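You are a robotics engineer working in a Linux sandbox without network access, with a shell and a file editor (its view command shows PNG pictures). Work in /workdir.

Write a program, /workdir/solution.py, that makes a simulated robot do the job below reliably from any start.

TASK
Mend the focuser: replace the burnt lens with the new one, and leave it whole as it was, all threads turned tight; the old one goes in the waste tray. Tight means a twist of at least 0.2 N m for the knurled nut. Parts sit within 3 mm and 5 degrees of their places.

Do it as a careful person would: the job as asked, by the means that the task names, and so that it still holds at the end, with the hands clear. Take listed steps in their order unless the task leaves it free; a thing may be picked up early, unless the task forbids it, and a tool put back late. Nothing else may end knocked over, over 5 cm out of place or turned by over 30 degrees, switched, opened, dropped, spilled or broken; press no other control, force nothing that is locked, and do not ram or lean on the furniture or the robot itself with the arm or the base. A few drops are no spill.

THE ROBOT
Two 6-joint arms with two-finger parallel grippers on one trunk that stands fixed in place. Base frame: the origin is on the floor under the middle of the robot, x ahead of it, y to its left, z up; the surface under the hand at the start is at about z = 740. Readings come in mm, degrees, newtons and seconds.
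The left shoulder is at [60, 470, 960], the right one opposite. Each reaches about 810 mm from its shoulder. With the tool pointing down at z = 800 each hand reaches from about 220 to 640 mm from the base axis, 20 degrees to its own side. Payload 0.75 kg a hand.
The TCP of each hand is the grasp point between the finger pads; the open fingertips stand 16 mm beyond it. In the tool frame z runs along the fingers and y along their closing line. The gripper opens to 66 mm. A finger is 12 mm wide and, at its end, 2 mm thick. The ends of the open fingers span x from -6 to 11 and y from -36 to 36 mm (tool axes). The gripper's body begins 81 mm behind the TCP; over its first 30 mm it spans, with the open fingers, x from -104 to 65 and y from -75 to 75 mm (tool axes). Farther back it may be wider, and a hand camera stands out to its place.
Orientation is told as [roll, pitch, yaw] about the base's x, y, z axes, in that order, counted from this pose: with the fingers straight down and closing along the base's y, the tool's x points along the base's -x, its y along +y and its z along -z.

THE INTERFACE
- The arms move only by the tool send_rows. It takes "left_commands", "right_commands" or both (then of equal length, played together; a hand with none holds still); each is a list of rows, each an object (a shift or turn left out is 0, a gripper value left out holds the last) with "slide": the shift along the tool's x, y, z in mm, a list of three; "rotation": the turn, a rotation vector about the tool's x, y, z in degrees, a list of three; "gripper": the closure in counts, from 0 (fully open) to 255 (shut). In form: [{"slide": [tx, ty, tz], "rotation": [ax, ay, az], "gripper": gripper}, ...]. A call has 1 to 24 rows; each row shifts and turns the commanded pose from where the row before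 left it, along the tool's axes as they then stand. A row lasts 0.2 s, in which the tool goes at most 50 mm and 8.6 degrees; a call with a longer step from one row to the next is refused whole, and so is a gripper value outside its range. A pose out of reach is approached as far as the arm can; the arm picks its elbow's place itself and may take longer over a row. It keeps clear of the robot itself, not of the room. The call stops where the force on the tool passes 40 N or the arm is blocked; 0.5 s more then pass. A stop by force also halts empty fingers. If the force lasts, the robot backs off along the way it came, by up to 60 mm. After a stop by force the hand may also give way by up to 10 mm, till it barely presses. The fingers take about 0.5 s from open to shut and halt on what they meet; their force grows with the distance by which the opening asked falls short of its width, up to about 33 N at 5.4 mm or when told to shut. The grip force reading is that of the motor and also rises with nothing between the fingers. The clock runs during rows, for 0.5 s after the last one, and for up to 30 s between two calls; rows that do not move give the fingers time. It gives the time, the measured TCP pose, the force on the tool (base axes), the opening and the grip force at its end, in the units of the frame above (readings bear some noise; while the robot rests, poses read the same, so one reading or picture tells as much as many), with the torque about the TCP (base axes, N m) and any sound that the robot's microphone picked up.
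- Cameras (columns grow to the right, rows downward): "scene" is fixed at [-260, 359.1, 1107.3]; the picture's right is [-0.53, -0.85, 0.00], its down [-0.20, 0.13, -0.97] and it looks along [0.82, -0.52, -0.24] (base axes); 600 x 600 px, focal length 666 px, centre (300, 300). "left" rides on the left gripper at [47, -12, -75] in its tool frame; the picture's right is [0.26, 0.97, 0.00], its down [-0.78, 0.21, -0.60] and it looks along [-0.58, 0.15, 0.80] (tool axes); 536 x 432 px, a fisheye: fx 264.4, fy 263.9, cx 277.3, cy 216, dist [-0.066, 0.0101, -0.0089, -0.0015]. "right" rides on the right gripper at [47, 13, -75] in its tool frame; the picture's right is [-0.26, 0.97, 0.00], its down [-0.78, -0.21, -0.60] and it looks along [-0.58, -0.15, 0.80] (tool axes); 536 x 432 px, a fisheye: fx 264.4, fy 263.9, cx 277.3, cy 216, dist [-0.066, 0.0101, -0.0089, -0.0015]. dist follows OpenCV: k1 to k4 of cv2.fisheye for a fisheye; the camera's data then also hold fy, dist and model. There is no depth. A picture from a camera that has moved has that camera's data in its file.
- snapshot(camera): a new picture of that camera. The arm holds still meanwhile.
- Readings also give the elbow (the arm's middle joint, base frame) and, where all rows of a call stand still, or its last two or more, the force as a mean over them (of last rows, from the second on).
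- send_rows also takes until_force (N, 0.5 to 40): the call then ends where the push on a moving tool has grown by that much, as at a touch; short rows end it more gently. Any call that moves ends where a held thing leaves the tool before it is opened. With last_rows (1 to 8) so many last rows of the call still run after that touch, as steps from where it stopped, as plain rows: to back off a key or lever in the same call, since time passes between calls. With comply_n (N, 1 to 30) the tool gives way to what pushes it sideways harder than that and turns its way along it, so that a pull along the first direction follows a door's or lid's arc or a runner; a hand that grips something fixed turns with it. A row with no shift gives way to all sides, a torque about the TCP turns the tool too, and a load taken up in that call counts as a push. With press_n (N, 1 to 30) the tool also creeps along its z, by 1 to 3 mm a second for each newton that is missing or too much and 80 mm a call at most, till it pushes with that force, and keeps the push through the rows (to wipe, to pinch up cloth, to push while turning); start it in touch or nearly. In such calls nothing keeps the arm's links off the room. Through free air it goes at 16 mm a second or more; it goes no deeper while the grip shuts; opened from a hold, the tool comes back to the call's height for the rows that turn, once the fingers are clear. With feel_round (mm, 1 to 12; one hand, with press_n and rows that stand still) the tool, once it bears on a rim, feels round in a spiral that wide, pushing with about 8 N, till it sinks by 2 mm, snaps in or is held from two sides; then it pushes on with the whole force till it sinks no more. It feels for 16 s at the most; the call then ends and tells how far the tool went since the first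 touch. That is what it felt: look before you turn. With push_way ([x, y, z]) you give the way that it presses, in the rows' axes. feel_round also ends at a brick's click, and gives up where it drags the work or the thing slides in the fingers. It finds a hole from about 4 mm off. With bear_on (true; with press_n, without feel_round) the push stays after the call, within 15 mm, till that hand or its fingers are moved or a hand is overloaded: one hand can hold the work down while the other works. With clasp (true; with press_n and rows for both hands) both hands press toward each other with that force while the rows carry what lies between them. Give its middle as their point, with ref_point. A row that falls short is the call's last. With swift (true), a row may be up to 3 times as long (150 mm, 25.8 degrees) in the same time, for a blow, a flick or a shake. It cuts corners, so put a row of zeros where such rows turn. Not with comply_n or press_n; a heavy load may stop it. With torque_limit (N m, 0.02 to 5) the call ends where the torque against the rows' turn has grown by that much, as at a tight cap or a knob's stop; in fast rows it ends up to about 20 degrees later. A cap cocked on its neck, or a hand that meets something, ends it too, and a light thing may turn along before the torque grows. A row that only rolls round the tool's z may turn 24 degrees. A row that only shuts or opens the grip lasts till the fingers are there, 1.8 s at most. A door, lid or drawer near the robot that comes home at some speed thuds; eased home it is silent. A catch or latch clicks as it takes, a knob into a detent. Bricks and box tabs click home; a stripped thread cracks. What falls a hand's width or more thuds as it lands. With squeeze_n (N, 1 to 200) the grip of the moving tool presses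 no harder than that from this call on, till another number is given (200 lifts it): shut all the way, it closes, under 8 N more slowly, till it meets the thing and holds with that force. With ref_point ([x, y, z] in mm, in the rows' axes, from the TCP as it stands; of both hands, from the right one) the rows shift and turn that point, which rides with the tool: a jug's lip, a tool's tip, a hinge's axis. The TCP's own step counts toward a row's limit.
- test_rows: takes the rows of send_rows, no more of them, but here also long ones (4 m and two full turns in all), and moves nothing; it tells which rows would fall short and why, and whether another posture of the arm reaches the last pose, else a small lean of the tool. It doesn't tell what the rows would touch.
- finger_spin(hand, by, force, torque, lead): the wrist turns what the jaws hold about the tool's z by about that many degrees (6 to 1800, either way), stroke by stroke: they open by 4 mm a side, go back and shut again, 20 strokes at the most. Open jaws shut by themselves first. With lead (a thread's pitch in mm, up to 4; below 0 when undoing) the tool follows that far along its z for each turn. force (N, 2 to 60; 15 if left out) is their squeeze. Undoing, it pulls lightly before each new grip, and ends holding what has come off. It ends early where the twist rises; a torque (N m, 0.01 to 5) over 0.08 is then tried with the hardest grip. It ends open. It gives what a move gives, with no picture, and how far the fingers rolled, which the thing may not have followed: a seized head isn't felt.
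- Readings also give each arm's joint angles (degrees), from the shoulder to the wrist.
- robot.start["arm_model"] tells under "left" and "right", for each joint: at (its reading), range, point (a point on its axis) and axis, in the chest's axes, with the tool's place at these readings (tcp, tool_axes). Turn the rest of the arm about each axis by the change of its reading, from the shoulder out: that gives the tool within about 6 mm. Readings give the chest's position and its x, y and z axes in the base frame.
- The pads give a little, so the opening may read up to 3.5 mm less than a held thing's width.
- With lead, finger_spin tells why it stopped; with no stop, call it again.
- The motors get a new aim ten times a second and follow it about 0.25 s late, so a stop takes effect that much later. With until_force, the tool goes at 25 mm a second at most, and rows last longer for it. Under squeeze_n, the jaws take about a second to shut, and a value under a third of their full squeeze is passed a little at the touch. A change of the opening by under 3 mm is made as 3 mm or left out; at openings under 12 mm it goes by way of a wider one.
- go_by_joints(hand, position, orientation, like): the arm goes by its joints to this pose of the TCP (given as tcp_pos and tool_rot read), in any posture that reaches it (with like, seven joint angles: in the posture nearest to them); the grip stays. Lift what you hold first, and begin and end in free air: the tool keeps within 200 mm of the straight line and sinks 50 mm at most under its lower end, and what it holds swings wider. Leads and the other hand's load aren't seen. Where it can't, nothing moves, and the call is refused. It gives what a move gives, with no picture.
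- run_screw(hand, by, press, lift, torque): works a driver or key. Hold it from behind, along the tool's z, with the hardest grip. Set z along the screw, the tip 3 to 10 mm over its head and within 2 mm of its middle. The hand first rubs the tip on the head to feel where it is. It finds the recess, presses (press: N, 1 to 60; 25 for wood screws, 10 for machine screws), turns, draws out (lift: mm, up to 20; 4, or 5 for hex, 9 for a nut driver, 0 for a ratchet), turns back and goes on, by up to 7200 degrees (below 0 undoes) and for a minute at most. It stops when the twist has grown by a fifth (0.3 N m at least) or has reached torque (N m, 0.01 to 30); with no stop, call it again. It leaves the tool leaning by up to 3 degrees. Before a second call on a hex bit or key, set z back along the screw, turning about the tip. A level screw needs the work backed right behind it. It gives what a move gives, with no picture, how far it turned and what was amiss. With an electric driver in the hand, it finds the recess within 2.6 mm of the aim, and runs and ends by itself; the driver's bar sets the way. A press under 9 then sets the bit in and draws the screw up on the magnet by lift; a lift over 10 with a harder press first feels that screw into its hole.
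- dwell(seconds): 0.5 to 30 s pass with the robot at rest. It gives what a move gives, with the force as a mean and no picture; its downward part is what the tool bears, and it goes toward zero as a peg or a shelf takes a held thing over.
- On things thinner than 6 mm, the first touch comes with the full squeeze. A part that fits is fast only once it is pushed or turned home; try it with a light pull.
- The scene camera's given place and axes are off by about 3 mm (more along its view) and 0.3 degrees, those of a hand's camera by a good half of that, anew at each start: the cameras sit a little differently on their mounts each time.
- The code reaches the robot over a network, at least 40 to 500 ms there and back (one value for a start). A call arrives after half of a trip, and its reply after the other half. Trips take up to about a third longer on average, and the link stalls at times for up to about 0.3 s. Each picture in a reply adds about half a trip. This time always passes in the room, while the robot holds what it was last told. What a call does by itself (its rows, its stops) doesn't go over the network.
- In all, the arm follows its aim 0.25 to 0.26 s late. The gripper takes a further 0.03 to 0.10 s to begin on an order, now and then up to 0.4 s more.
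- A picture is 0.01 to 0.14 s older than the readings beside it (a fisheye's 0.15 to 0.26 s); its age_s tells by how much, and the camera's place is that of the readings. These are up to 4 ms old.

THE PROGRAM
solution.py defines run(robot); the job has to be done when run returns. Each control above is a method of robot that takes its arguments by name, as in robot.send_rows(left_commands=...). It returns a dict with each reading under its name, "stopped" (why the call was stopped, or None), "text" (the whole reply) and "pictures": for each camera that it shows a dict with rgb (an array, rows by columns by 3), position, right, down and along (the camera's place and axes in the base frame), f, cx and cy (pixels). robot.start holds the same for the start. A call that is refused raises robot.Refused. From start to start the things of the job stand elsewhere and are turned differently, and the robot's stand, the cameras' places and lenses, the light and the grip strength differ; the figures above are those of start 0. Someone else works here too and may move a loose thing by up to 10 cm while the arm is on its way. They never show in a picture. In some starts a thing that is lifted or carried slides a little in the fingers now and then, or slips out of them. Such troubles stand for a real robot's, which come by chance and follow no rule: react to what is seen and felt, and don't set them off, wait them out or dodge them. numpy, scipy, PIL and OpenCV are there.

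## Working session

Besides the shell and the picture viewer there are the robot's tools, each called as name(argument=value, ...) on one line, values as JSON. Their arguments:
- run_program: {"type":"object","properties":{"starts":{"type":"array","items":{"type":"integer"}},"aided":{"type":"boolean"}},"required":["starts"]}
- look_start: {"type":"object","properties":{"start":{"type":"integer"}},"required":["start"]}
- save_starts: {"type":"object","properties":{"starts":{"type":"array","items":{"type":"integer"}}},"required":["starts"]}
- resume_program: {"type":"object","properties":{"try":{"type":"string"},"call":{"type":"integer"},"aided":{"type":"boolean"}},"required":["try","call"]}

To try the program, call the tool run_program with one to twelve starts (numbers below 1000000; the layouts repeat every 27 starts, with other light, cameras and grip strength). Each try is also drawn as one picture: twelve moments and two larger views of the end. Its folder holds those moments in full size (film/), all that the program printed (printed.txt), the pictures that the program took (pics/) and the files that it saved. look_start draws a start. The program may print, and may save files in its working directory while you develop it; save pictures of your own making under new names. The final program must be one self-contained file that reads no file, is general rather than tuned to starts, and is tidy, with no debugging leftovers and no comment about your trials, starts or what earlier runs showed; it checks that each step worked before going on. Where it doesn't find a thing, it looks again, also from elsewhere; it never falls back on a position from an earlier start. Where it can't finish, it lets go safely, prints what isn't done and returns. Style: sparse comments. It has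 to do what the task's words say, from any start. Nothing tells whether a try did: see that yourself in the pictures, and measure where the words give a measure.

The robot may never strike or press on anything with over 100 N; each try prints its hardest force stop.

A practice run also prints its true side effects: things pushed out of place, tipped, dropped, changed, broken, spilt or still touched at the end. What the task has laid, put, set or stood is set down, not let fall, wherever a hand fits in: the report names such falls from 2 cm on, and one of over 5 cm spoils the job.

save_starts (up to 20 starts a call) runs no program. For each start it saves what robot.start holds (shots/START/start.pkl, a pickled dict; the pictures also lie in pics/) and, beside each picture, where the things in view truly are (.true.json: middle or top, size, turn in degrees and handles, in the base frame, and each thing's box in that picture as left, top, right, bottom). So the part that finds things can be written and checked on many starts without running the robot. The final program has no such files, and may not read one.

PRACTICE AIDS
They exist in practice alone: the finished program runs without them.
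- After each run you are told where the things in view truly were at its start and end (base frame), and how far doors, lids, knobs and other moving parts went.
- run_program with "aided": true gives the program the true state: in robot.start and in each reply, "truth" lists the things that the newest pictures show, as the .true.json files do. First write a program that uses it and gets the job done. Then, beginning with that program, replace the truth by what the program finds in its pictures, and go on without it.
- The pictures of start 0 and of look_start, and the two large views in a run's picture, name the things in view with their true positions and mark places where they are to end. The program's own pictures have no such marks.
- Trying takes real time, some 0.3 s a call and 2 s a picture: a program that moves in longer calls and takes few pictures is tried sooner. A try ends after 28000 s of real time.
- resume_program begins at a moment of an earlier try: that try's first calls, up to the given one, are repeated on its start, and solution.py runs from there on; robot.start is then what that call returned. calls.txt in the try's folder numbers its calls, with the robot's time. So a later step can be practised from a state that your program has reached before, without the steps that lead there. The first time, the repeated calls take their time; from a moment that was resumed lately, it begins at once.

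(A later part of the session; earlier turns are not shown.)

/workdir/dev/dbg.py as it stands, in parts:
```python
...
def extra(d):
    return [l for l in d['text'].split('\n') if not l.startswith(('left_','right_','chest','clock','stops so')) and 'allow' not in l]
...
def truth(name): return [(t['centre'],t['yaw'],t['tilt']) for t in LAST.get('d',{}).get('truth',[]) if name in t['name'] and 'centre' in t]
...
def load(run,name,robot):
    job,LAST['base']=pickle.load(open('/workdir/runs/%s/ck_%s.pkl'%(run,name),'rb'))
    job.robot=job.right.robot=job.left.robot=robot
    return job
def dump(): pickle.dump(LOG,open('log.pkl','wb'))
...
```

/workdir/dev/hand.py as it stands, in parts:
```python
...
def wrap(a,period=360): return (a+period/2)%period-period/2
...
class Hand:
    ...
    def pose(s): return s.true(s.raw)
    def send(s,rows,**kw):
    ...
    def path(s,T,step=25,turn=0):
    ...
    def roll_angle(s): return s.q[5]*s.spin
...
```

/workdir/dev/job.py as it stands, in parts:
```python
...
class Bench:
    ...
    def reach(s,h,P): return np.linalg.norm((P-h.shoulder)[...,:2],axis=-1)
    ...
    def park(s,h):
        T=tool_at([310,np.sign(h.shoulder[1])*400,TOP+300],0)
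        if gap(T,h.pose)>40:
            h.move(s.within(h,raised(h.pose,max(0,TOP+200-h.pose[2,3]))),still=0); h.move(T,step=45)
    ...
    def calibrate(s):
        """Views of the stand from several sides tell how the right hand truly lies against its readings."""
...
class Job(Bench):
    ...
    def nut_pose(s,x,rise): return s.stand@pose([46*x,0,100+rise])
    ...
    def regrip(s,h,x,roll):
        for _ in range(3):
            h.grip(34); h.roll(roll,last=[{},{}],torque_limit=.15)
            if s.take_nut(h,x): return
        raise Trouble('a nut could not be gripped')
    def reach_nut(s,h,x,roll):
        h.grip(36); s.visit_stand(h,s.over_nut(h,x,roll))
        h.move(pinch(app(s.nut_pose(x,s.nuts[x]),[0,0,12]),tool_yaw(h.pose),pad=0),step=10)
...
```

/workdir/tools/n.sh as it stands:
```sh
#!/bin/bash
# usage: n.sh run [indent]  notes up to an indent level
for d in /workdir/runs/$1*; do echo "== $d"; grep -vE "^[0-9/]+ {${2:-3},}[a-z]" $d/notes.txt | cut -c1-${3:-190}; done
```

```bash
cd /workdir; tools/n.sh 031_start58 2 170 | grep -v "nut lift\|spot" | tail -32; tools/n.sh 031_start80 4 170 | tail -22;  tools/n.sh 031_start58 9 170 | tail -22
```

```text
256/37 put white [-2.99 -2.53 -0.02] [0.8 0.1 4.9]
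284/41 put red [-2.51 -2.16  0.29] [-1.6 -3.8  6.6]
316/45 put burnt [-1.57 -3.43  0.68] [-2.6 -2.2 10.5]
337/49 picked lens [-1.16 -0.58 -1.09] 47.2
353/52 slip on lens [ 0.15 -0.18 -2.18] [-0.11 -0.04  0.21] sunk 10.8 [-0.25  0.02] [1.9 0.9 0. ] [ 3.69 -0.19 20.06]
370/52 seated lens 3 [ 0.   -0.4   0.92] [-0.29  0.05  0.01] [-2.7 -1.7  8.6]
389/56 picked red [ 0.56 -0.65  0.05] 47.2
404/59 slip on red [-0.05 -0.22 -3.27] [ 0.4  -0.47 -0.11] sunk 11.3 [-0.15  0.88] [2.7 2.9 1.1] [ 2.38 -0.11 19.11]
407/59 seated red 3 [  0.2   -0.2  -24.07] [0.02 0.09 0.09] [-0.2 -0.8 14.1]
417/59 seated red 4 [-1.3  -0.7   0.43] [-0.07 -0.09 -0.01] [-0.6 -0.3 11.3]
437/63 picked white [-1.39 -0.57 -0.  ] 47.5
456/66 slip on white [-0.26  0.26 -3.46] [ 0.13 -0.14 -0.07] sunk 10.4 [1.14 0.46] [-2.2 -1.6 -0.6] [ 4.14 -0.1  19.07]
458/66 seated white 3 [ 0.1   0.2  -8.46] [-0.09  0.1  -0.07] [4.4 4.5 8.6]
462/66 seated white 4 [-0.1   0.   -8.36] [-0.13  0.23 -0.17] [ 1.3  0.5 10. ]
466/66 seated white 5 [ 0.    0.   -8.16] [-0.21  0.28 -0.27] [-4.1 -2.2  7.4]
470/66 seated white 6 [-0.1   0.    0.54] [-0.26  0.19 -0.17] [-1.1 -0.5 10.7]
494/69 picked nut -1 [3.42 0.36 3.33] 23.0
515/72 slip on nut -1 [-0.61 -0.6  -8.26] [-0.48  0.36  0.16] sunk 7.2 [ 0.19 -0.3 ] [0.4 1.  8.5] [-4.54 -0.2  17.48]
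566/78    ! ['stopped in row 21 (right hand): the torque grew by the amount asked; the commanded pose is now the measured on']
571/78 tighten [0.24 0.17 0.13 0.16 0.22] 121
582/79    ! ['stopped in row 3 (right hand): the torque grew by the amount asked; the commanded pose is now the measured one']
586/79 tighten [0.23 0.32 0.32 0.35] -135
605/82 picked nut 1 [-0.76  0.39  0.2 ] 23.0
624/85 slip on nut 1 [-0.46 -0.73 -5.01] [-0.11  0.33  0.08] sunk 7.2 [ 0.44 -0.63] [0.8 0.3 6.6] [-0.4  -0.28 20.71]
687/91    ! ['stopped in row 21 (right hand): the torque grew by the amount asked; the commanded pose is now the measured on']
688/91 tighten [0.37] 108
695/92 aligned 0.85 [-1.22  4.16  6.32] [-4.34  4.76  3.67]
711/96 picked burnt [2.22 1.84 1.14] 47.2
721/98 put burnt [-0.85  0.55  0.8 ] [ 2.5  0.5 15.5]
738/101 picked burnt [-1.07  0.55  0.38] 47.2
753/105 put burnt [ -0.9    1.93 -13.42] [-3.4  0.1  7.5]
759/106 in tray 0.22
745/99   turned 319 [0.22 0.07 0.06]
755/100   take [ 0.54 -0.16 -0.33] 23.5 rise 4.1 0.55 []
756/100   turned 318 [ 0.17 -0.23  0.09]
760/101   take [ 0.05 -0.02 -1.01] 23.0 rise 3.0 0.58 []
761/101   turned 318 [-0.1   0.04  0.01]
765/102   take [ 0.25  0.21 -1.31] 23.2 rise 1.9 0.56 []
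766/102    ! ['stopped in row 21 (right hand): the torque grew by the amount asked; the commanded pose is now the measured on']
766/102   turned 275 [-0.04  0.05 -0.17]
769/102 tighten [0.33 0.32 0.34] 122
776/103 aligned 0.83 [ 2.54 -5.31  0.15] [ 1.1  -2.27  0.17]
790/106 picked burnt [ 0.48 -0.75  2.61] 47.2
801/109 put burnt [-1.24  1.56 -5.97] [ 0.3 -1.3  7.1]
807/110 in tray 0.21
819/112    ! ['stopped in row 1 (right hand): the force on the tool passed its limit at 40 N (the readings are from after the']
819/112 hauled right False [-1.9 -3.1  0.8] 47.5
825/113 stand at [ 345.25 -167.38  740.03] 163.75046792659583 goal [375.33 -85.71] 164.78571752109735
834/115    ! ['stopped in row 1 (right hand): the force on the tool passed its limit at 40 N (the readings are from after the']
834/115 hauled right False [-2.3 -3.5 -1.4] 47.5
840/116 stand at [ 345.15 -167.54  740.03] 163.72773135587533 goal [375.33 -85.71] 164.78571752109735
852/118    ! ['stopped in row 1 (right hand): the force on the tool passed its limit at 40 N (the readings are from after the']
852/118 hauled right False [-1.1 -2.6  1.4] 47.5
858/119 stand at [ 345.28 -167.06  740.04] 163.73384527329384 goal [375.33 -85.71] 164.78571752109735
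721/98 put burnt [-0.85  0.55  0.8 ] [ 2.5  0.5 15.5]
728/99     see tray 0.72 [504.22 188.38 736.14] 90.1 tilt [ 0.6  -0.06] moved [-0.54  0.43 -3.86]
728/99     see tray 0.73 [504.34 188.35 736.24] 90.1 tilt [ 0.39 -0.19] moved [ 0.12 -0.04 -3.76]
732/100     see burnt 0.84 [340.83 -92.55 738.15] 81.0 tilt [0.12 0.35] moved [-5.02 -2.05 -1.85]
732/100     like 0.84
734/101     see burnt 0.68 [339.48 -92.64 738.  ] 80.5 tilt [0.26 0.63] moved [-1.35 -0.09 -0.15]
734/101     like 0.83
736/101     lower 4.1 [-1.97  1.65 -1.7 ] [ 0.43  0.43 -0.22] [-1.4  1.7  2. ]
737/101     lower 0.1 [-1.07  0.45  0.4 ] [-0.05  0.06 -0.16] [-6.   9.1  2. ]
738/101 picked burnt [-1.07  0.55  0.38] 47.2
740/102     see held 0.52 [336.99 -84.74 743.29] 80.5 tilt [ 1.99 -0.65] moved [ 1.23  0.03 -0.27]
744/103     see held 0.69 [505.26 184.23 817.02] 90.0 tilt [-0.41  0.76] moved [ 0.04 -0.11 -0.1 ]
744/103     see tray 0.9 [496.08 208.64 733.88] 86.9 tilt [-0.01  0.06] moved [-8.26 20.29 -6.12]
748/104     see held 0.66 [493.94 206.87 813.16] 86.9 tilt [-0.08  0.3 ] moved [ 0.   -0.02 -0.04]
748/104     see tray 0.91 [498.6  219.4  734.39] 87.0 tilt [0.07 0.15] moved [ 2.52 10.76 -5.61]
750/105     see held 0.62 [497.84 218.2  788.01] 86.8 tilt [-0.13 -0.08] moved [-0.01  0.03  0.06]
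752/105     lower 25.5 [-0.3   1.53 -1.2 ] [ 0.01  0.2  -0.05] [-2.9  0.6  6.1]
753/105     lower 22.5 [-0.9   1.93 -2.9 ] [ 0.5   0.15 -0.18] [-3.4  0.1  7.5]
753/105 put burnt [ -0.9    1.93 -13.42] [-3.4  0.1  7.5]
759/106     see tray 0.65 [503.41 187.88 735.49] 89.9 tilt [ 0.52 -0.26] moved [  4.8  -31.52  -4.51]
759/106     see tray 0.73 [502.15 195.24 727.58] 89.7 tilt [ 0.74 -0.87] moved [ -1.26   7.36 -12.42]
759/106 in tray 0.22
```

View /workdir/runs/031_start58/film.png

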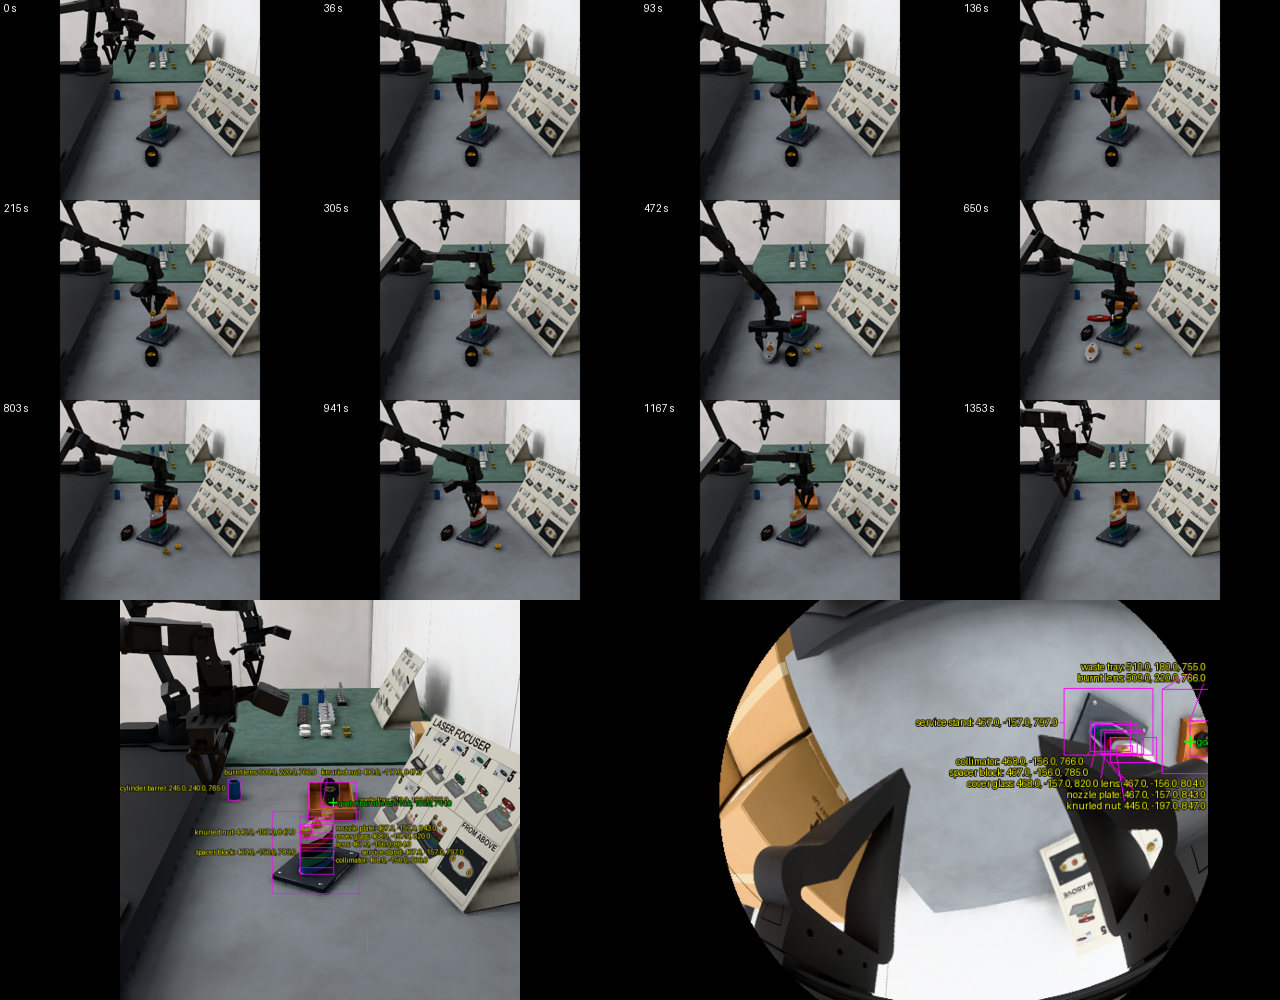

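```bash
cd /workdir; cat > tmp/t.py <<'EOF'
import sys;sys.path[:0]=['/workdir/dev']
from hand import *
L=[l for l in pickle.load(open('runs/%s/log.pkl'%sys.argv[1],'rb')) if l[0] in('rows','look')]
for i in range(int(sys.argv[2]),int(sys.argv[3])):
    l=L[i]
    if l[0]=='look': print(i+1,'look'); continue
    d=l[2]; s=l[1]; sl=np.sum([r.get('slide',[0,0,0]) for r in l[4]],0); ro=np.sum([r.get('rotation',[0,0,0]) for r in l[4]],0)
    print(i+1,s[0],len(l[4]),sl.round(1),ro.round(1),[int(r['gripper']) for r in l[4] if 'gripper' in r],'->',d[s+'_tcp_pos'],d[s+'_wrist_force'],d[s+'_width'],(d['stopped'] or '')[:40])
print([x for x in L[int(sys.argv[3])-1][2]['text'].split('\n') if 'stop' in x])
EOF
cp tmp/t.py tools/rows.py; python3 tools/rows.py 031_start80 812 819; tools/n.sh 031_start80 2 170 | grep -n "haul\|stand at\|!" | head; python3 tools/rows.py 031_start80 22 45 | cut -c1-130
```

```text
813 look
814 r 3 [2.1 1.4 9.6] [ 0.1 -0.1  0. ] [] -> [346.5, -169.4, 847.0] [0.9, 1.0, 3.0] 66.0 
815 r 2 [-1.3  3.6 -1.2] [-0.6 -0.3 -0.4] [] -> [346.5, -168.9, 845.8] [-1.4, -1.3, 1.8] 66.0 
816 r 2 [-0.3  1.2 -0.8] [-0.3  0.1  0.4] [] -> [346.7, -167.6, 845.6] [-2.0, -1.7, 1.0] 66.0 
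817 r 1 [0 0 0] [0 0 0] [255] -> [346.7, -167.8, 845.6] [-3.6, -5.7, 1.6] 47.5 
818 r 1 [ 0.6 10.3  0.2] [ 0.1  0.  -0.3] [] -> [347.6, -166.7, 845.6] [-14.7, -21.3, 11.4] 47.5 
819 r 1 [-0.5 10.  -0.1] [ 0.  -0.  -0.1] [] -> [348.0, -164.8, 846.6] [-1.9, -3.1, 0.8] 47.5 stopped in row 1 (right hand): the force
['stops so far: 1, the hardest at 40 N', 'stopped in row 1 (right hand): the force on the tool passed its limit at 40 N (the readings are from after the stop); the commanded pose is now the measured one']
6:44/13 hauled right True [ 6.4 18.9 -5.6] 47.5
7:50/14 stand at [ 345.41 -163.19  739.97] 165.70214176867395 goal [ 345.33 -165.71] 164.78571752109735
36:626/86    ! ['stopped in row 21 (right hand): the torque grew by the amount asked; the commanded pose is now the measured on']
38:637/87    ! ['stopped in row 2 (right hand): the torque grew by the amount asked; the commanded pose is now the measured one']
40:647/88    ! ['stopped in row 2 (right hand): the torque grew by the amount asked; the commanded pose is now the measured one']
42:660/89    ! ['stopped in row 2 (right hand): the torque grew by the amount asked; the commanded pose is now the measured one']
44:674/90    ! ['stopped in row 3 (right hand): the torque grew by the amount asked; the commanded pose is now the measured one']
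48:766/102    ! ['stopped in row 21 (right hand): the torque grew by the amount asked; the commanded pose is now the measured on']
54:819/112    ! ['stopped in row 1 (right hand): the force on the tool passed its limit at 40 N (the readings are from after the']
55:819/112 hauled right False [-1.9 -3.1  0.8] 47.5
23 look
24 r 19 [ -5.1  16.2 -18. ] [  -0.8    0.1 -114.9] [] -> [331.2, -115.2, 922.9] [1.7, 3.4, -1.5] 66.0 
25 look
26 r 1 [0 0 0] [0 0 0] [0] -> [331.0, -115.0, 923.6] [3.3, 3.9, -1.6] 66.0 
27 r 24 [-18.8 -29.8  31.4] [  0.8  -0.2 167. ] [] -> [374.2, -89.2, 904.9] [-5.9, -5.9, -0.9] 66.0 
28 r 2 [-3.3  2.5  1.5] [ 0.3  0.2 13.9] [] -> [378.0, -86.6, 904.6] [-4.8, -5.9, -1.1] 66.0 
29 r 3 [ 1.3 -2.3 17.2] [0.2 0.4 0.2] [] -> [378.2, -85.8, 890.9] [0.1, 0.9, 3.0] 66.0 
30 look
31 r 5 [ 1.4  0.3 34.5] [ 0.1 -0.4 -0.3] [] -> [377.6, -88.2, 855.7] [1.4, 2.4, 2.1] 66.0 
32 look
33 r 3 [ 2.   1.7 10.3] [-0.1  0.3 -0.2] [] -> [378.1, -86.2, 846.1] [0.4, -0.8, 2.9] 66.0 
34 r 1 [0 0 0] [0 0 0] [255] -> [378.0, -85.8, 845.6] [1.4, 1.9, 7.2] 47.5 
35 r 1 [ -3.6  -7.6 -17.5] [-2.  -0.9  0.2] [] -> [377.0, -88.5, 846.3] [14.4, 19.9, -3.7] 47.5 
36 r 1 [  0.8 -10.    0.1] [ 0. -0.  0.] [] -> [372.1, -96.5, 847.0] [13.0, 20.2, -2.7] 47.5 
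37 r 1 [  0.6 -10.1   0.1] [ 0. -0.  0.] [] -> [368.3, -104.7, 846.8] [11.4, 19.2, -3.2] 47.5 
38 r 1 [  0.4 -10.1   0.1] [ 0. -0. -0.] [] -> [364.3, -113.2, 846.9] [11.5, 19.0, -5.0] 47.5 
39 r 1 [  0.3 -10.    0.1] [ 0. -0.  0.] [] -> [360.7, -122.3, 846.7] [9.7, 19.4, -4.0] 47.5 
40 r 1 [  0.2 -10.    0.1] [ 0. -0.  0.] [] -> [357.9, -130.5, 847.1] [9.5, 19.2, -4.4] 47.5 
41 r 1 [  0.  -10.    0.1] [ 0. -0.  0.] [] -> [354.6, -141.6, 846.8] [8.9, 18.1, -5.3] 47.5 
42 r 1 [ -0.1 -10.    0.2] [ 0. -0.  0.] [] -> [352.2, -149.6, 847.1] [9.0, 19.0, -4.4] 47.5 
43 r 1 [ -0.3 -10.    0.2] [ 0. -0.  0.] [] -> [349.0, -159.3, 847.2] [7.3, 17.8, -5.0] 47.5 
44 r 1 [-1.1 -7.   0.1] [ 0. -0.  0.] [] -> [347.4, -166.9, 847.1] [6.4, 18.9, -5.6] 47.5 
45 r 1 [ 7.7 10.4  1.2] [-1.   0.6 -0.7] [] -> [347.4, -166.8, 847.2] [3.7, 7.0, -9.7] 47.5 
[]
```

```bash
cd /workdir; tools/n.sh 031_start80 4 150 | sed -n '/^60[0-9]\//,/^69[0-9]\//p' | grep -v "  ! "; for s in 62 65; do tools/n.sh 031_start$s 2 150 | grep -v "nut lift\|spot\|  ! \|put n\|put [wr]"; done
```

```text
604/84   take [ 0.09  0.71 -0.67] 23.5 rise 2.4 0.73 []
605/84   turned 318 [ 0.   -0.24  0.07]
615/85   take [-1.49 -0.92 -0.12] 23.0 rise 1.1 0.81 []
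616/85   turned 319 [ 0.06 -0.09  0.03]
625/86   take [-0.01 -0.15 -0.67] 23.5 rise 0.0 0.78 []
626/86   turned 273 [-0.1   0.07 -0.18]
631/86 tighten [0.09 0.16 0.17 0.21 0.24] 126
636/87   take [-0.19  0.05 -0.7 ] 23.5 rise 0.0 0.78 []
637/87   turned 5 [ 0.12  0.02 -0.08]
642/87 tighten [0.16 0.19 0.21 0.22 0.27] -143
646/88   take [ 0.07 -0.39 -0.19] 23.5 rise 0.0 0.81 []
647/88   turned 4 [ 0.23  0.02 -0.17]
652/88 tighten [0.2  0.2  0.22 0.21 0.25] -144
659/89   take [-0.08  0.18 -0.04] 23.5 rise 0.0 0.81 []
660/89   turned 5 [ 0.18 -0.05 -0.18]
665/89 tighten [0.09 0.23 0.22 0.16 0.26] -143
673/90   take [0.21 0.22 0.03] 23.5 rise 0.0 0.83 []
674/90   turned 5 [ 0.18 -0.08 -0.17]
679/90 tighten [0.12 0.19 0.19 0.28 0.28] -142
697/93 picked nut 1 [ 0.23 -0.37  0.6 ] 23.2
== /workdir/runs/031_start62
16/7 seek stand 1.68 (array([470.78,  45.  , 738.08]), 115, 2)
25/11 calibrated [ 1.23  1.92 -0.85 -0.17  0.32] [  2.28 464.48  53.89 740.  ] [ 0. -0.] 114.1 4.7
25/11 seek tray 1.75 (array([513.54, 289.62, 729.01]), 90, 1)
25/11 seek lens 1.62 (array([ 650.72, -140.61,  739.32]), 113, 2)
31/12 aligned 0.84 [-0.46  3.85  1.63] [-2.27  1.74  0.56]
55/14 hauled left False [-3.2 29.2  6. ] 47.6
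61/15 stand at [457.72 -74.06 738.29] 115.97575109870465 goal [ 444.48 -106.11] 114.14898620443769
80/17 hauled right True [12.7 21.4  0.6] 47.6
86/18 stand at [ 443.5  -102.56  740.51] 113.70792426911403 goal [ 444.48 -106.11] 114.14898620443769
96/22 calibrated [ 1.54  1.49 -1.5  -0.    0.03] [   1.3   444.68 -102.3   740.  ] [-0.  0.] 113.0 10.6
116/25 picked lens [-2.78 -1.2  -1.35] 38.0
128/27 put lens [-0.07  0.58 -2.07] [-6.2 -2.9 10.4]
411/61 put burnt [ 1.26 -0.11  0.4 ] [-3.3 -4.5  5.9]
431/65 picked lens [2.13 0.78 0.83] 47.2
450/68 slip on lens [-0.3  -0.04 -3.65] [ 0.35 -0.22 -0.09] sunk 11.1 [ 0.7  -0.24] [1.9 2.1 1.2] [ 1.06 -0.05 17.86]
466/68 seated lens 3 [-0.5   0.    0.65] [0.08 0.19 0.21] [ 1.7 -0.3  5.3]
486/72 picked red [-0.93 -0.08  0.62] 47.2
500/75 slip on red [ 0.15  0.16 -4.52] [ 0.13 -0.3  -0.48] sunk 9.7 [-0.25  0.66] [2.3 2.1 1.3] [ 3.27 -0.08 18.04]
504/75 seated red 3 [  0.1   -0.2  -22.22] [-0.17  0.2   0.22] [0.9 2.5 6.3]
513/75 seated red 4 [-0.5   0.   -1.22] [-0.34  0.35  0.23] [0.3 0.2 5.9]
532/79 picked white [ 0.79 -0.36  0.79] 47.2
551/82 slip on white [-0.3  -0.49 -3.2 ] [ 0.11 -0.05 -0.06] sunk 9.6 [ 0.3  -0.09] [2.  1.7 0.7] [ 3.21 -0.07 22.85]
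557/82 seated white 3 [-0.8  0.3  0.6] [0.08 0.04 0.24] [-0.8 -0.9  8.6]
574/85 picked nut -1 [-0.99  1.61  1.16] 23.6
591/88 slip on nut -1 [-0.53  0.07 -3.5 ] [ 0.07 -0.    0.28] sunk 0.3 [-2.13 -1.93] [ 4.  3. 12.] [-1.01  0.05 19.49]
603/89 slip on nut -1 [ 1.06  0.08 -4.69] [-0.02  0.1  -0.09] sunk 6.5 [ 0.36 -0.12] [-0.1  1.1  9.6] [-1.47 -0.16 19.59]
667/95 tighten [0.22 0.35] 121
688/98 picked nut 1 [-0.11  1.27  2.16] 22.8
702/101 slip on nut 1 [ 0.15 -0.32 -4.59] [ 0.11 -0.11  0.18] sunk 0.9 [-1.05 -1.02] [ 3.1  4.5 12. ] [-1.21  0.   18.43]
712/102 slip on nut 1 [ 0.28 -1.1  -5.58] [ 0.28 -0.25 -0.02] sunk 1.9 [ 0.18 -0.1 ] [-1.6  0.6  5. ] [-1.53 -0.15 18.03]
724/103 slip on nut 1 [ 0.04  0.45 -4.18] [-0.07  0.1   0.05] sunk 7.0 [0.74 0.55] [-1.7  0.9  9.1] [-1.86 -0.17 18.21]
787/109 tighten [0.27 0.36] 114
804/112 picked burnt [-2.27  1.69  0.53] 47.2
819/115 put burnt [-2.64  1.13  2.01] [-3.2  0.2  5.9]
825/116 in tray 0.21
858/118 hauled left True [  3.3 -20.1  -0.6] 47.2
864/119 stand at [466.32  55.59 737.06] 111.83168793059247 goal [464.48  53.89] 114.14898620443769
== /workdir/runs/031_start65
16/7 seek stand 1.7 (array([ 503.24, -133.92,  741.26]), 152, 3)
25/11 calibrated [ 2.84  1.35 -0.48 -0.06 -0.02] [   1.84  497.26 -114.41  740.  ] [-0. -0.] 152.3 19.2
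25/11 seek tray 1.64 (array([565.2 , 196.65, 724.94]), 90, 1)
25/11 seek lens 1.68 (array([ 679.13, -362.8 ,  737.4 ]), 110, 1)
38/13 hauled right True [20.5 13.6 -4.5] 47.5
44/14 stand at [ 472.43 -132.57  740.22] 152.32875320907286 goal [ 467.26 -134.41] 152.34306632000335
54/18 calibrated [ 2.78  1.48  0.11 -0.    0.03] [   1.25  471.79 -132.44  740.  ] [-0. -0.] 152.9 23.6
72/21 picked lens [-1.   -0.48 -1.73] 37.9
83/23 put lens [-0.63 -1.08 -0.19] [-2.9 -1.9  7.2]
362/57 put burnt [-0.56  0.44  0.55] [-1.7 -2.2  4.4]
382/61 picked lens [ 0.29 -0.18 -2.16] 47.3
399/64 slip on lens [-0.82 -0.61 -5.42] [-0.24  0.48  0.04] sunk 0.4 [2.28 0.69] [-3.1 -2.3  5.7] [ 2.48 -0.09 20.57]
410/65 slip on lens [ 0.12 -0.34 -4.85] [-0.09  0.02  0.2 ] sunk 11.4 [-0.18  0.96] [-4.9 -3.4 -0.1] [ 2.34 -0.11 20.51]
413/65 seated lens 3 [ -0.7   -0.6  -40.25] [0.04 0.06 0.1 ] [1.4 1.3 5.2]
430/65 seated lens 4 [ 0.1  -0.4   0.55] [-0.15  0.19 -0.4 ] [2.3 1.5 7.3]
450/69 picked red [0.02 0.55 1.34] 47.5
465/72 slip on red [-0.13 -0.29 -2.88] [-0.01  0.03  0.19] sunk 8.8 [-0.73  0.31] [1.6 1.1 1.9] [ 2.16 -0.25 17.58]
476/72 seated red 3 [ 0.4  -0.2  -0.28] [-0.02  0.03  0.09] [-1.  -1.8  5.5]
495/76 picked white [1.04 0.87 0.49] 47.5
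514/79 slip on white [ 0.43 -0.7  -3.83] [ 0.41 -0.3  -0.11] sunk 9.4 [ 0.73 -0.1 ] [1.8 1.8 0.4] [ 1.39 -0.11 18.43]
518/79 seated white 3 [-0.5  -0.3  -7.83] [-0.23  0.16  0.28] [2.3 1.3 5.9]
524/79 seated white 4 [ 0.1  -0.5   0.37] [-0.1   0.21  0.09] [-2.9 -3.1  9.1]
544/82 picked nut -1 [-0.07 -0.89  0.17] 23.4
558/85 slip on nut -1 [-0.02 -0.33 -4.38] [ 0.33 -0.37  0.06] sunk 6.8 [ 0.18 -0.03] [4.2 3.4 9.5] [ 0.04 -0.15 20.32]
620/91 tighten [0.29 0.33 0.34] 109
643/94 picked nut 1 [1.15 0.79 1.36] 23.0
658/97 slip on nut 1 [ 0.16  0.09 -5.04] [ 0.13 -0.15  0.13] sunk 5.8 [0.06 0.19] [-0.6 -0.5  8.8] [-2.4  -0.29 18.3 ]
719/103 tighten [0.23 0.32 0.34] 118
726/104 aligned 0.86 [ 1.2   0.06 -0.37] [ 0.71 -0.95 -2.29]
743/107 picked burnt [-1.48  2.25  0.06] 47.5
756/110 put burnt [-4.71  1.45 -0.01] [ 1.8 -0.8  4.6]
762/111 in tray 0.2
779/113 hauled right True [-21.9 -21.9   7.4] 47.5
787/114 stand at [ 495.44 -118.31  739.35] 152.4380908277205 goal [ 497.26 -114.41] 152.34306632000335
```

```bash
cd /workdir; cat > solution.py <<'EOF'
import sys;sys.path[:0]=['/workdir/dev','/workdir/tmp']
from job import *
def run(robot):
  try:
    j=Job(robot); h=j.right
    T={t['name']:t for t in robot.start['truth'] if 'centre' in t}
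    P=lambda n:pose(T[n]['centre'][:2]+[740],rz(T[n]['yaw']))
    j.stand=P('service stand'); j.tray=P('waste tray'); j.park(j.left); j.calibrate()
    x=min((-1,1),key=lambda x:j.reach(h,j.nut_pose(x,0)[:3,3])); c=j.nut_pose(x,0)[:2,3]
    def ny():
        n=min(truth('nut'),key=lambda t:np.linalg.norm(np.array(t[0][:2])-c)); return int(wrap(n[1]-truth('service')[0][1]))
    j.reach_nut(h,x,0); j.regrip(h,x,0); r0=h.roll_angle(); print(LAST['d']['right_gripper_force'],h.width)
    for step,n in ((-4,9),(4,20),(-4,4)):
        out=[]
        for i in range(n):
            h.send([dict(rotation=[0,0,step])]+[{}]*3); out.append('%d/%d:%.2f'%(round(h.roll_angle()-r0),ny(),h.torque[2]))
        print(*out)
    for lim in (.2,.25,.3,.35):
        j.regrip(h,x,0); h.send([dict(rotation=[0,0,-10])]*3+[{}]); j.regrip(h,x,0); a=ny()
        d=h.send([dict(rotation=[0,0,3])]*24,torque_limit=lim); print(lim,a,'->',ny(),round(h.roll_angle()),(d['stopped'] or '')[:10],h.torque[2])
    d=robot.finger_spin(hand='right',by=60,torque=.3,force=30,lead=1); LAST['d']=d; print(extra(d),ny())
  finally: dump()
EOF
```

```text
(no output)
```

run_program(starts=[80,58], aided=true)

```text
start 80: the program ran to its end; ended at 195 s after 115 calls; force stops 0; side effects: none; picture: runs/032_start80/film.png
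truly, at the start (base frame, mm): service stand middle [373.0, -84.0, 797.0], turned -15.0 degrees; collimator middle [373.0, -84.0, 766.0], turned -15.0 degrees; spacer block middle [373.0, -84.0, 785.0], turned -15.0 degrees; lens middle [499.0, -143.0, 748.0], turned -56.0 degrees; cover glass middle [373.0, -84.0, 820.0], turned -15.0 degrees; nozzle plate middle [373.0, -84.0, 843.0], turned -15.0 degrees; knurled nut middle [329.0, -72.0, 847.0], turned -15.0 degrees; knurled nut middle [418.0, -96.0, 847.0], turned -15.0 degrees; burnt lens middle [373.0, -84.0, 804.0], turned -15.0 degrees; waste tray top [492.0, 181.0, 744.0], turned 40.0 degrees; waste tray middle [492.0, 181.0, 755.0], turned 40.0 degrees; cylinder barrel middle [245.0, 390.0, 765.0], turned -81.0 degrees
truly, at the end (base frame, mm): service stand middle [373.0, -84.0, 797.0], turned -15.0 degrees; collimator middle [373.0, -84.0, 766.0], turned -15.0 degrees; spacer block middle [373.0, -84.0, 785.0], turned -15.0 degrees; lens middle [499.0, -143.0, 748.0], turned -56.0 degrees; cover glass middle [373.0, -84.0, 820.0], turned -15.0 degrees; nozzle plate middle [373.0, -84.0, 843.0], turned -15.0 degrees; knurled nut middle [329.0, -72.0, 847.0], turned -38.0 degrees; knurled nut middle [418.0, -96.0, 847.0], turned -15.0 degrees; burnt lens middle [373.0, -84.0, 804.0], turned -15.0 degrees; waste tray top [492.0, 181.0, 744.0], turned 40.0 degrees; cylinder barrel middle [245.0, 390.0, 765.0], turned -81.0 degrees; waste tray middle [492.0, 181.0, 755.0], turned 40.0 degrees
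33.2 23.0
-3/3:-0.11 -7/7:-0.12 -11/10:-0.08 -16/14:-0.10 -19/18:-0.08 -24/22:-0.05 -28/26:-0.06 -32/30:-0.09 -36/35:-0.02
-32/31:0.00 -28/27:0.05 -24/23:0.03 -20/19:0.07 -16/15:0.16 -13/11:0.16 -9/7:0.13 -5/4:0.18 -1/-1:0.14 2/-4:0.26 6/-8:0.28 11/-12:0.30 14/-15:0.35 18/-19:0.36 22/-21:0.36 26/-21:0.39 30/-22:0.33 35/-22:0.15 39/-22:0.21 43/-22:0.12
41/-20:-0.28 37/-16:-0.26 33/-12:-0.21 29/-8:-0.14
0.2 22 -> -8 34 stopped in -0.21
0.25 22 -> -10 37 stopped in -0.19
0.3 20 -> -16 45 stopped in -0.12
0.35 14 -> -17 46 stopped in -0.14
['fingers rolled: 0.0', 'strokes: 2', 'stopped: the twist at the wrist rose to the torque asked for'] -23

start 58: the program ran to its end; ended at 271 s after 130 calls; force stops 0; side effects: none; picture: runs/032_start58/film.png
truly, at the start (base frame, mm): service stand middle [468.0, -157.0, 797.0], turned -120.0 degrees; collimator middle [468.0, -156.0, 766.0], turned -120.0 degrees; spacer block middle [468.0, -156.0, 785.0], turned -120.0 degrees; lens middle [438.0, -325.0, 748.0], turned -88.0 degrees; cover glass middle [468.0, -156.0, 820.0], turned -120.0 degrees; nozzle plate middle [468.0, -156.0, 843.0], turned -120.0 degrees; knurled nut middle [491.0, -117.0, 847.0], turned -120.0 degrees; knurled nut middle [445.0, -197.0, 847.0], turned -120.0 degrees; burnt lens middle [468.0, -156.0, 804.0], turned -120.0 degrees; waste tray top [510.0, 180.0, 744.0], turned -90.0 degrees; cylinder barrel middle [245.0, 240.0, 765.0], turned -81.0 degrees; waste tray middle [510.0, 180.0, 755.0], turned -90.0 degrees
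truly, at the end (base frame, mm): service stand middle [468.0, -157.0, 797.0], turned -120.0 degrees; collimator middle [468.0, -156.0, 766.0], turned -120.0 degrees; spacer block middle [468.0, -156.0, 785.0], turned -120.0 degrees; lens middle [438.0, -325.0, 748.0], turned -88.0 degrees; cover glass middle [468.0, -156.0, 820.0], turned -120.0 degrees; nozzle plate middle [468.0, -156.0, 843.0], turned -120.0 degrees; knurled nut middle [491.0, -117.0, 847.0], turned -119.0 degrees; knurled nut middle [445.0, -197.0, 847.0], turned -157.0 degrees; burnt lens middle [468.0, -156.0, 804.0], turned -120.0 degrees; waste tray top [510.0, 180.0, 744.0], turned -90.0 degrees; cylinder barrel middle [245.0, 240.0, 765.0], turned -81.0 degrees; leaflet middle [766.0, -104.0, 873.0], turned -73.0 degrees; waste tray middle [510.0, 180.0, 755.0], turned -90.0 degrees
32.7 23.5
-3/4:-0.16 -7/8:-0.15 -12/12:-0.11 -16/16:-0.06 -20/20:-0.10 -24/24:-0.08 -28/28:-0.06 -32/32:-0.07 -36/36:-0.05
-33/33:0.05 -29/29:0.11 -25/25:0.08 -21/21:0.13 -17/17:0.16 -13/13:0.11 -9/9:0.19 -5/5:0.15 -1/1:0.19 2/-2:0.22 7/-6:0.23 10/-10:0.30 14/-12:0.32 18/-13:0.24 22/-13:0.18 27/-13:0.13 31/-13:0.17 34/-14:0.31 38/-17:0.32 42/-19:0.41
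40/-19:-0.13 37/-19:-0.20 33/-18:-0.31 29/-13:-0.27
0.2 16 -> -8 25 stopped in -0.18
0.25 20 -> -14 35 stopped in -0.13
0.3 15 -> -16 36 stopped in -0.12
0.35 14 -> -19 38 stopped in -0.06
['fingers rolled: 14.0', 'strokes: 2', 'stopped: the twist at the wrist rose to the torque asked for'] -37
```

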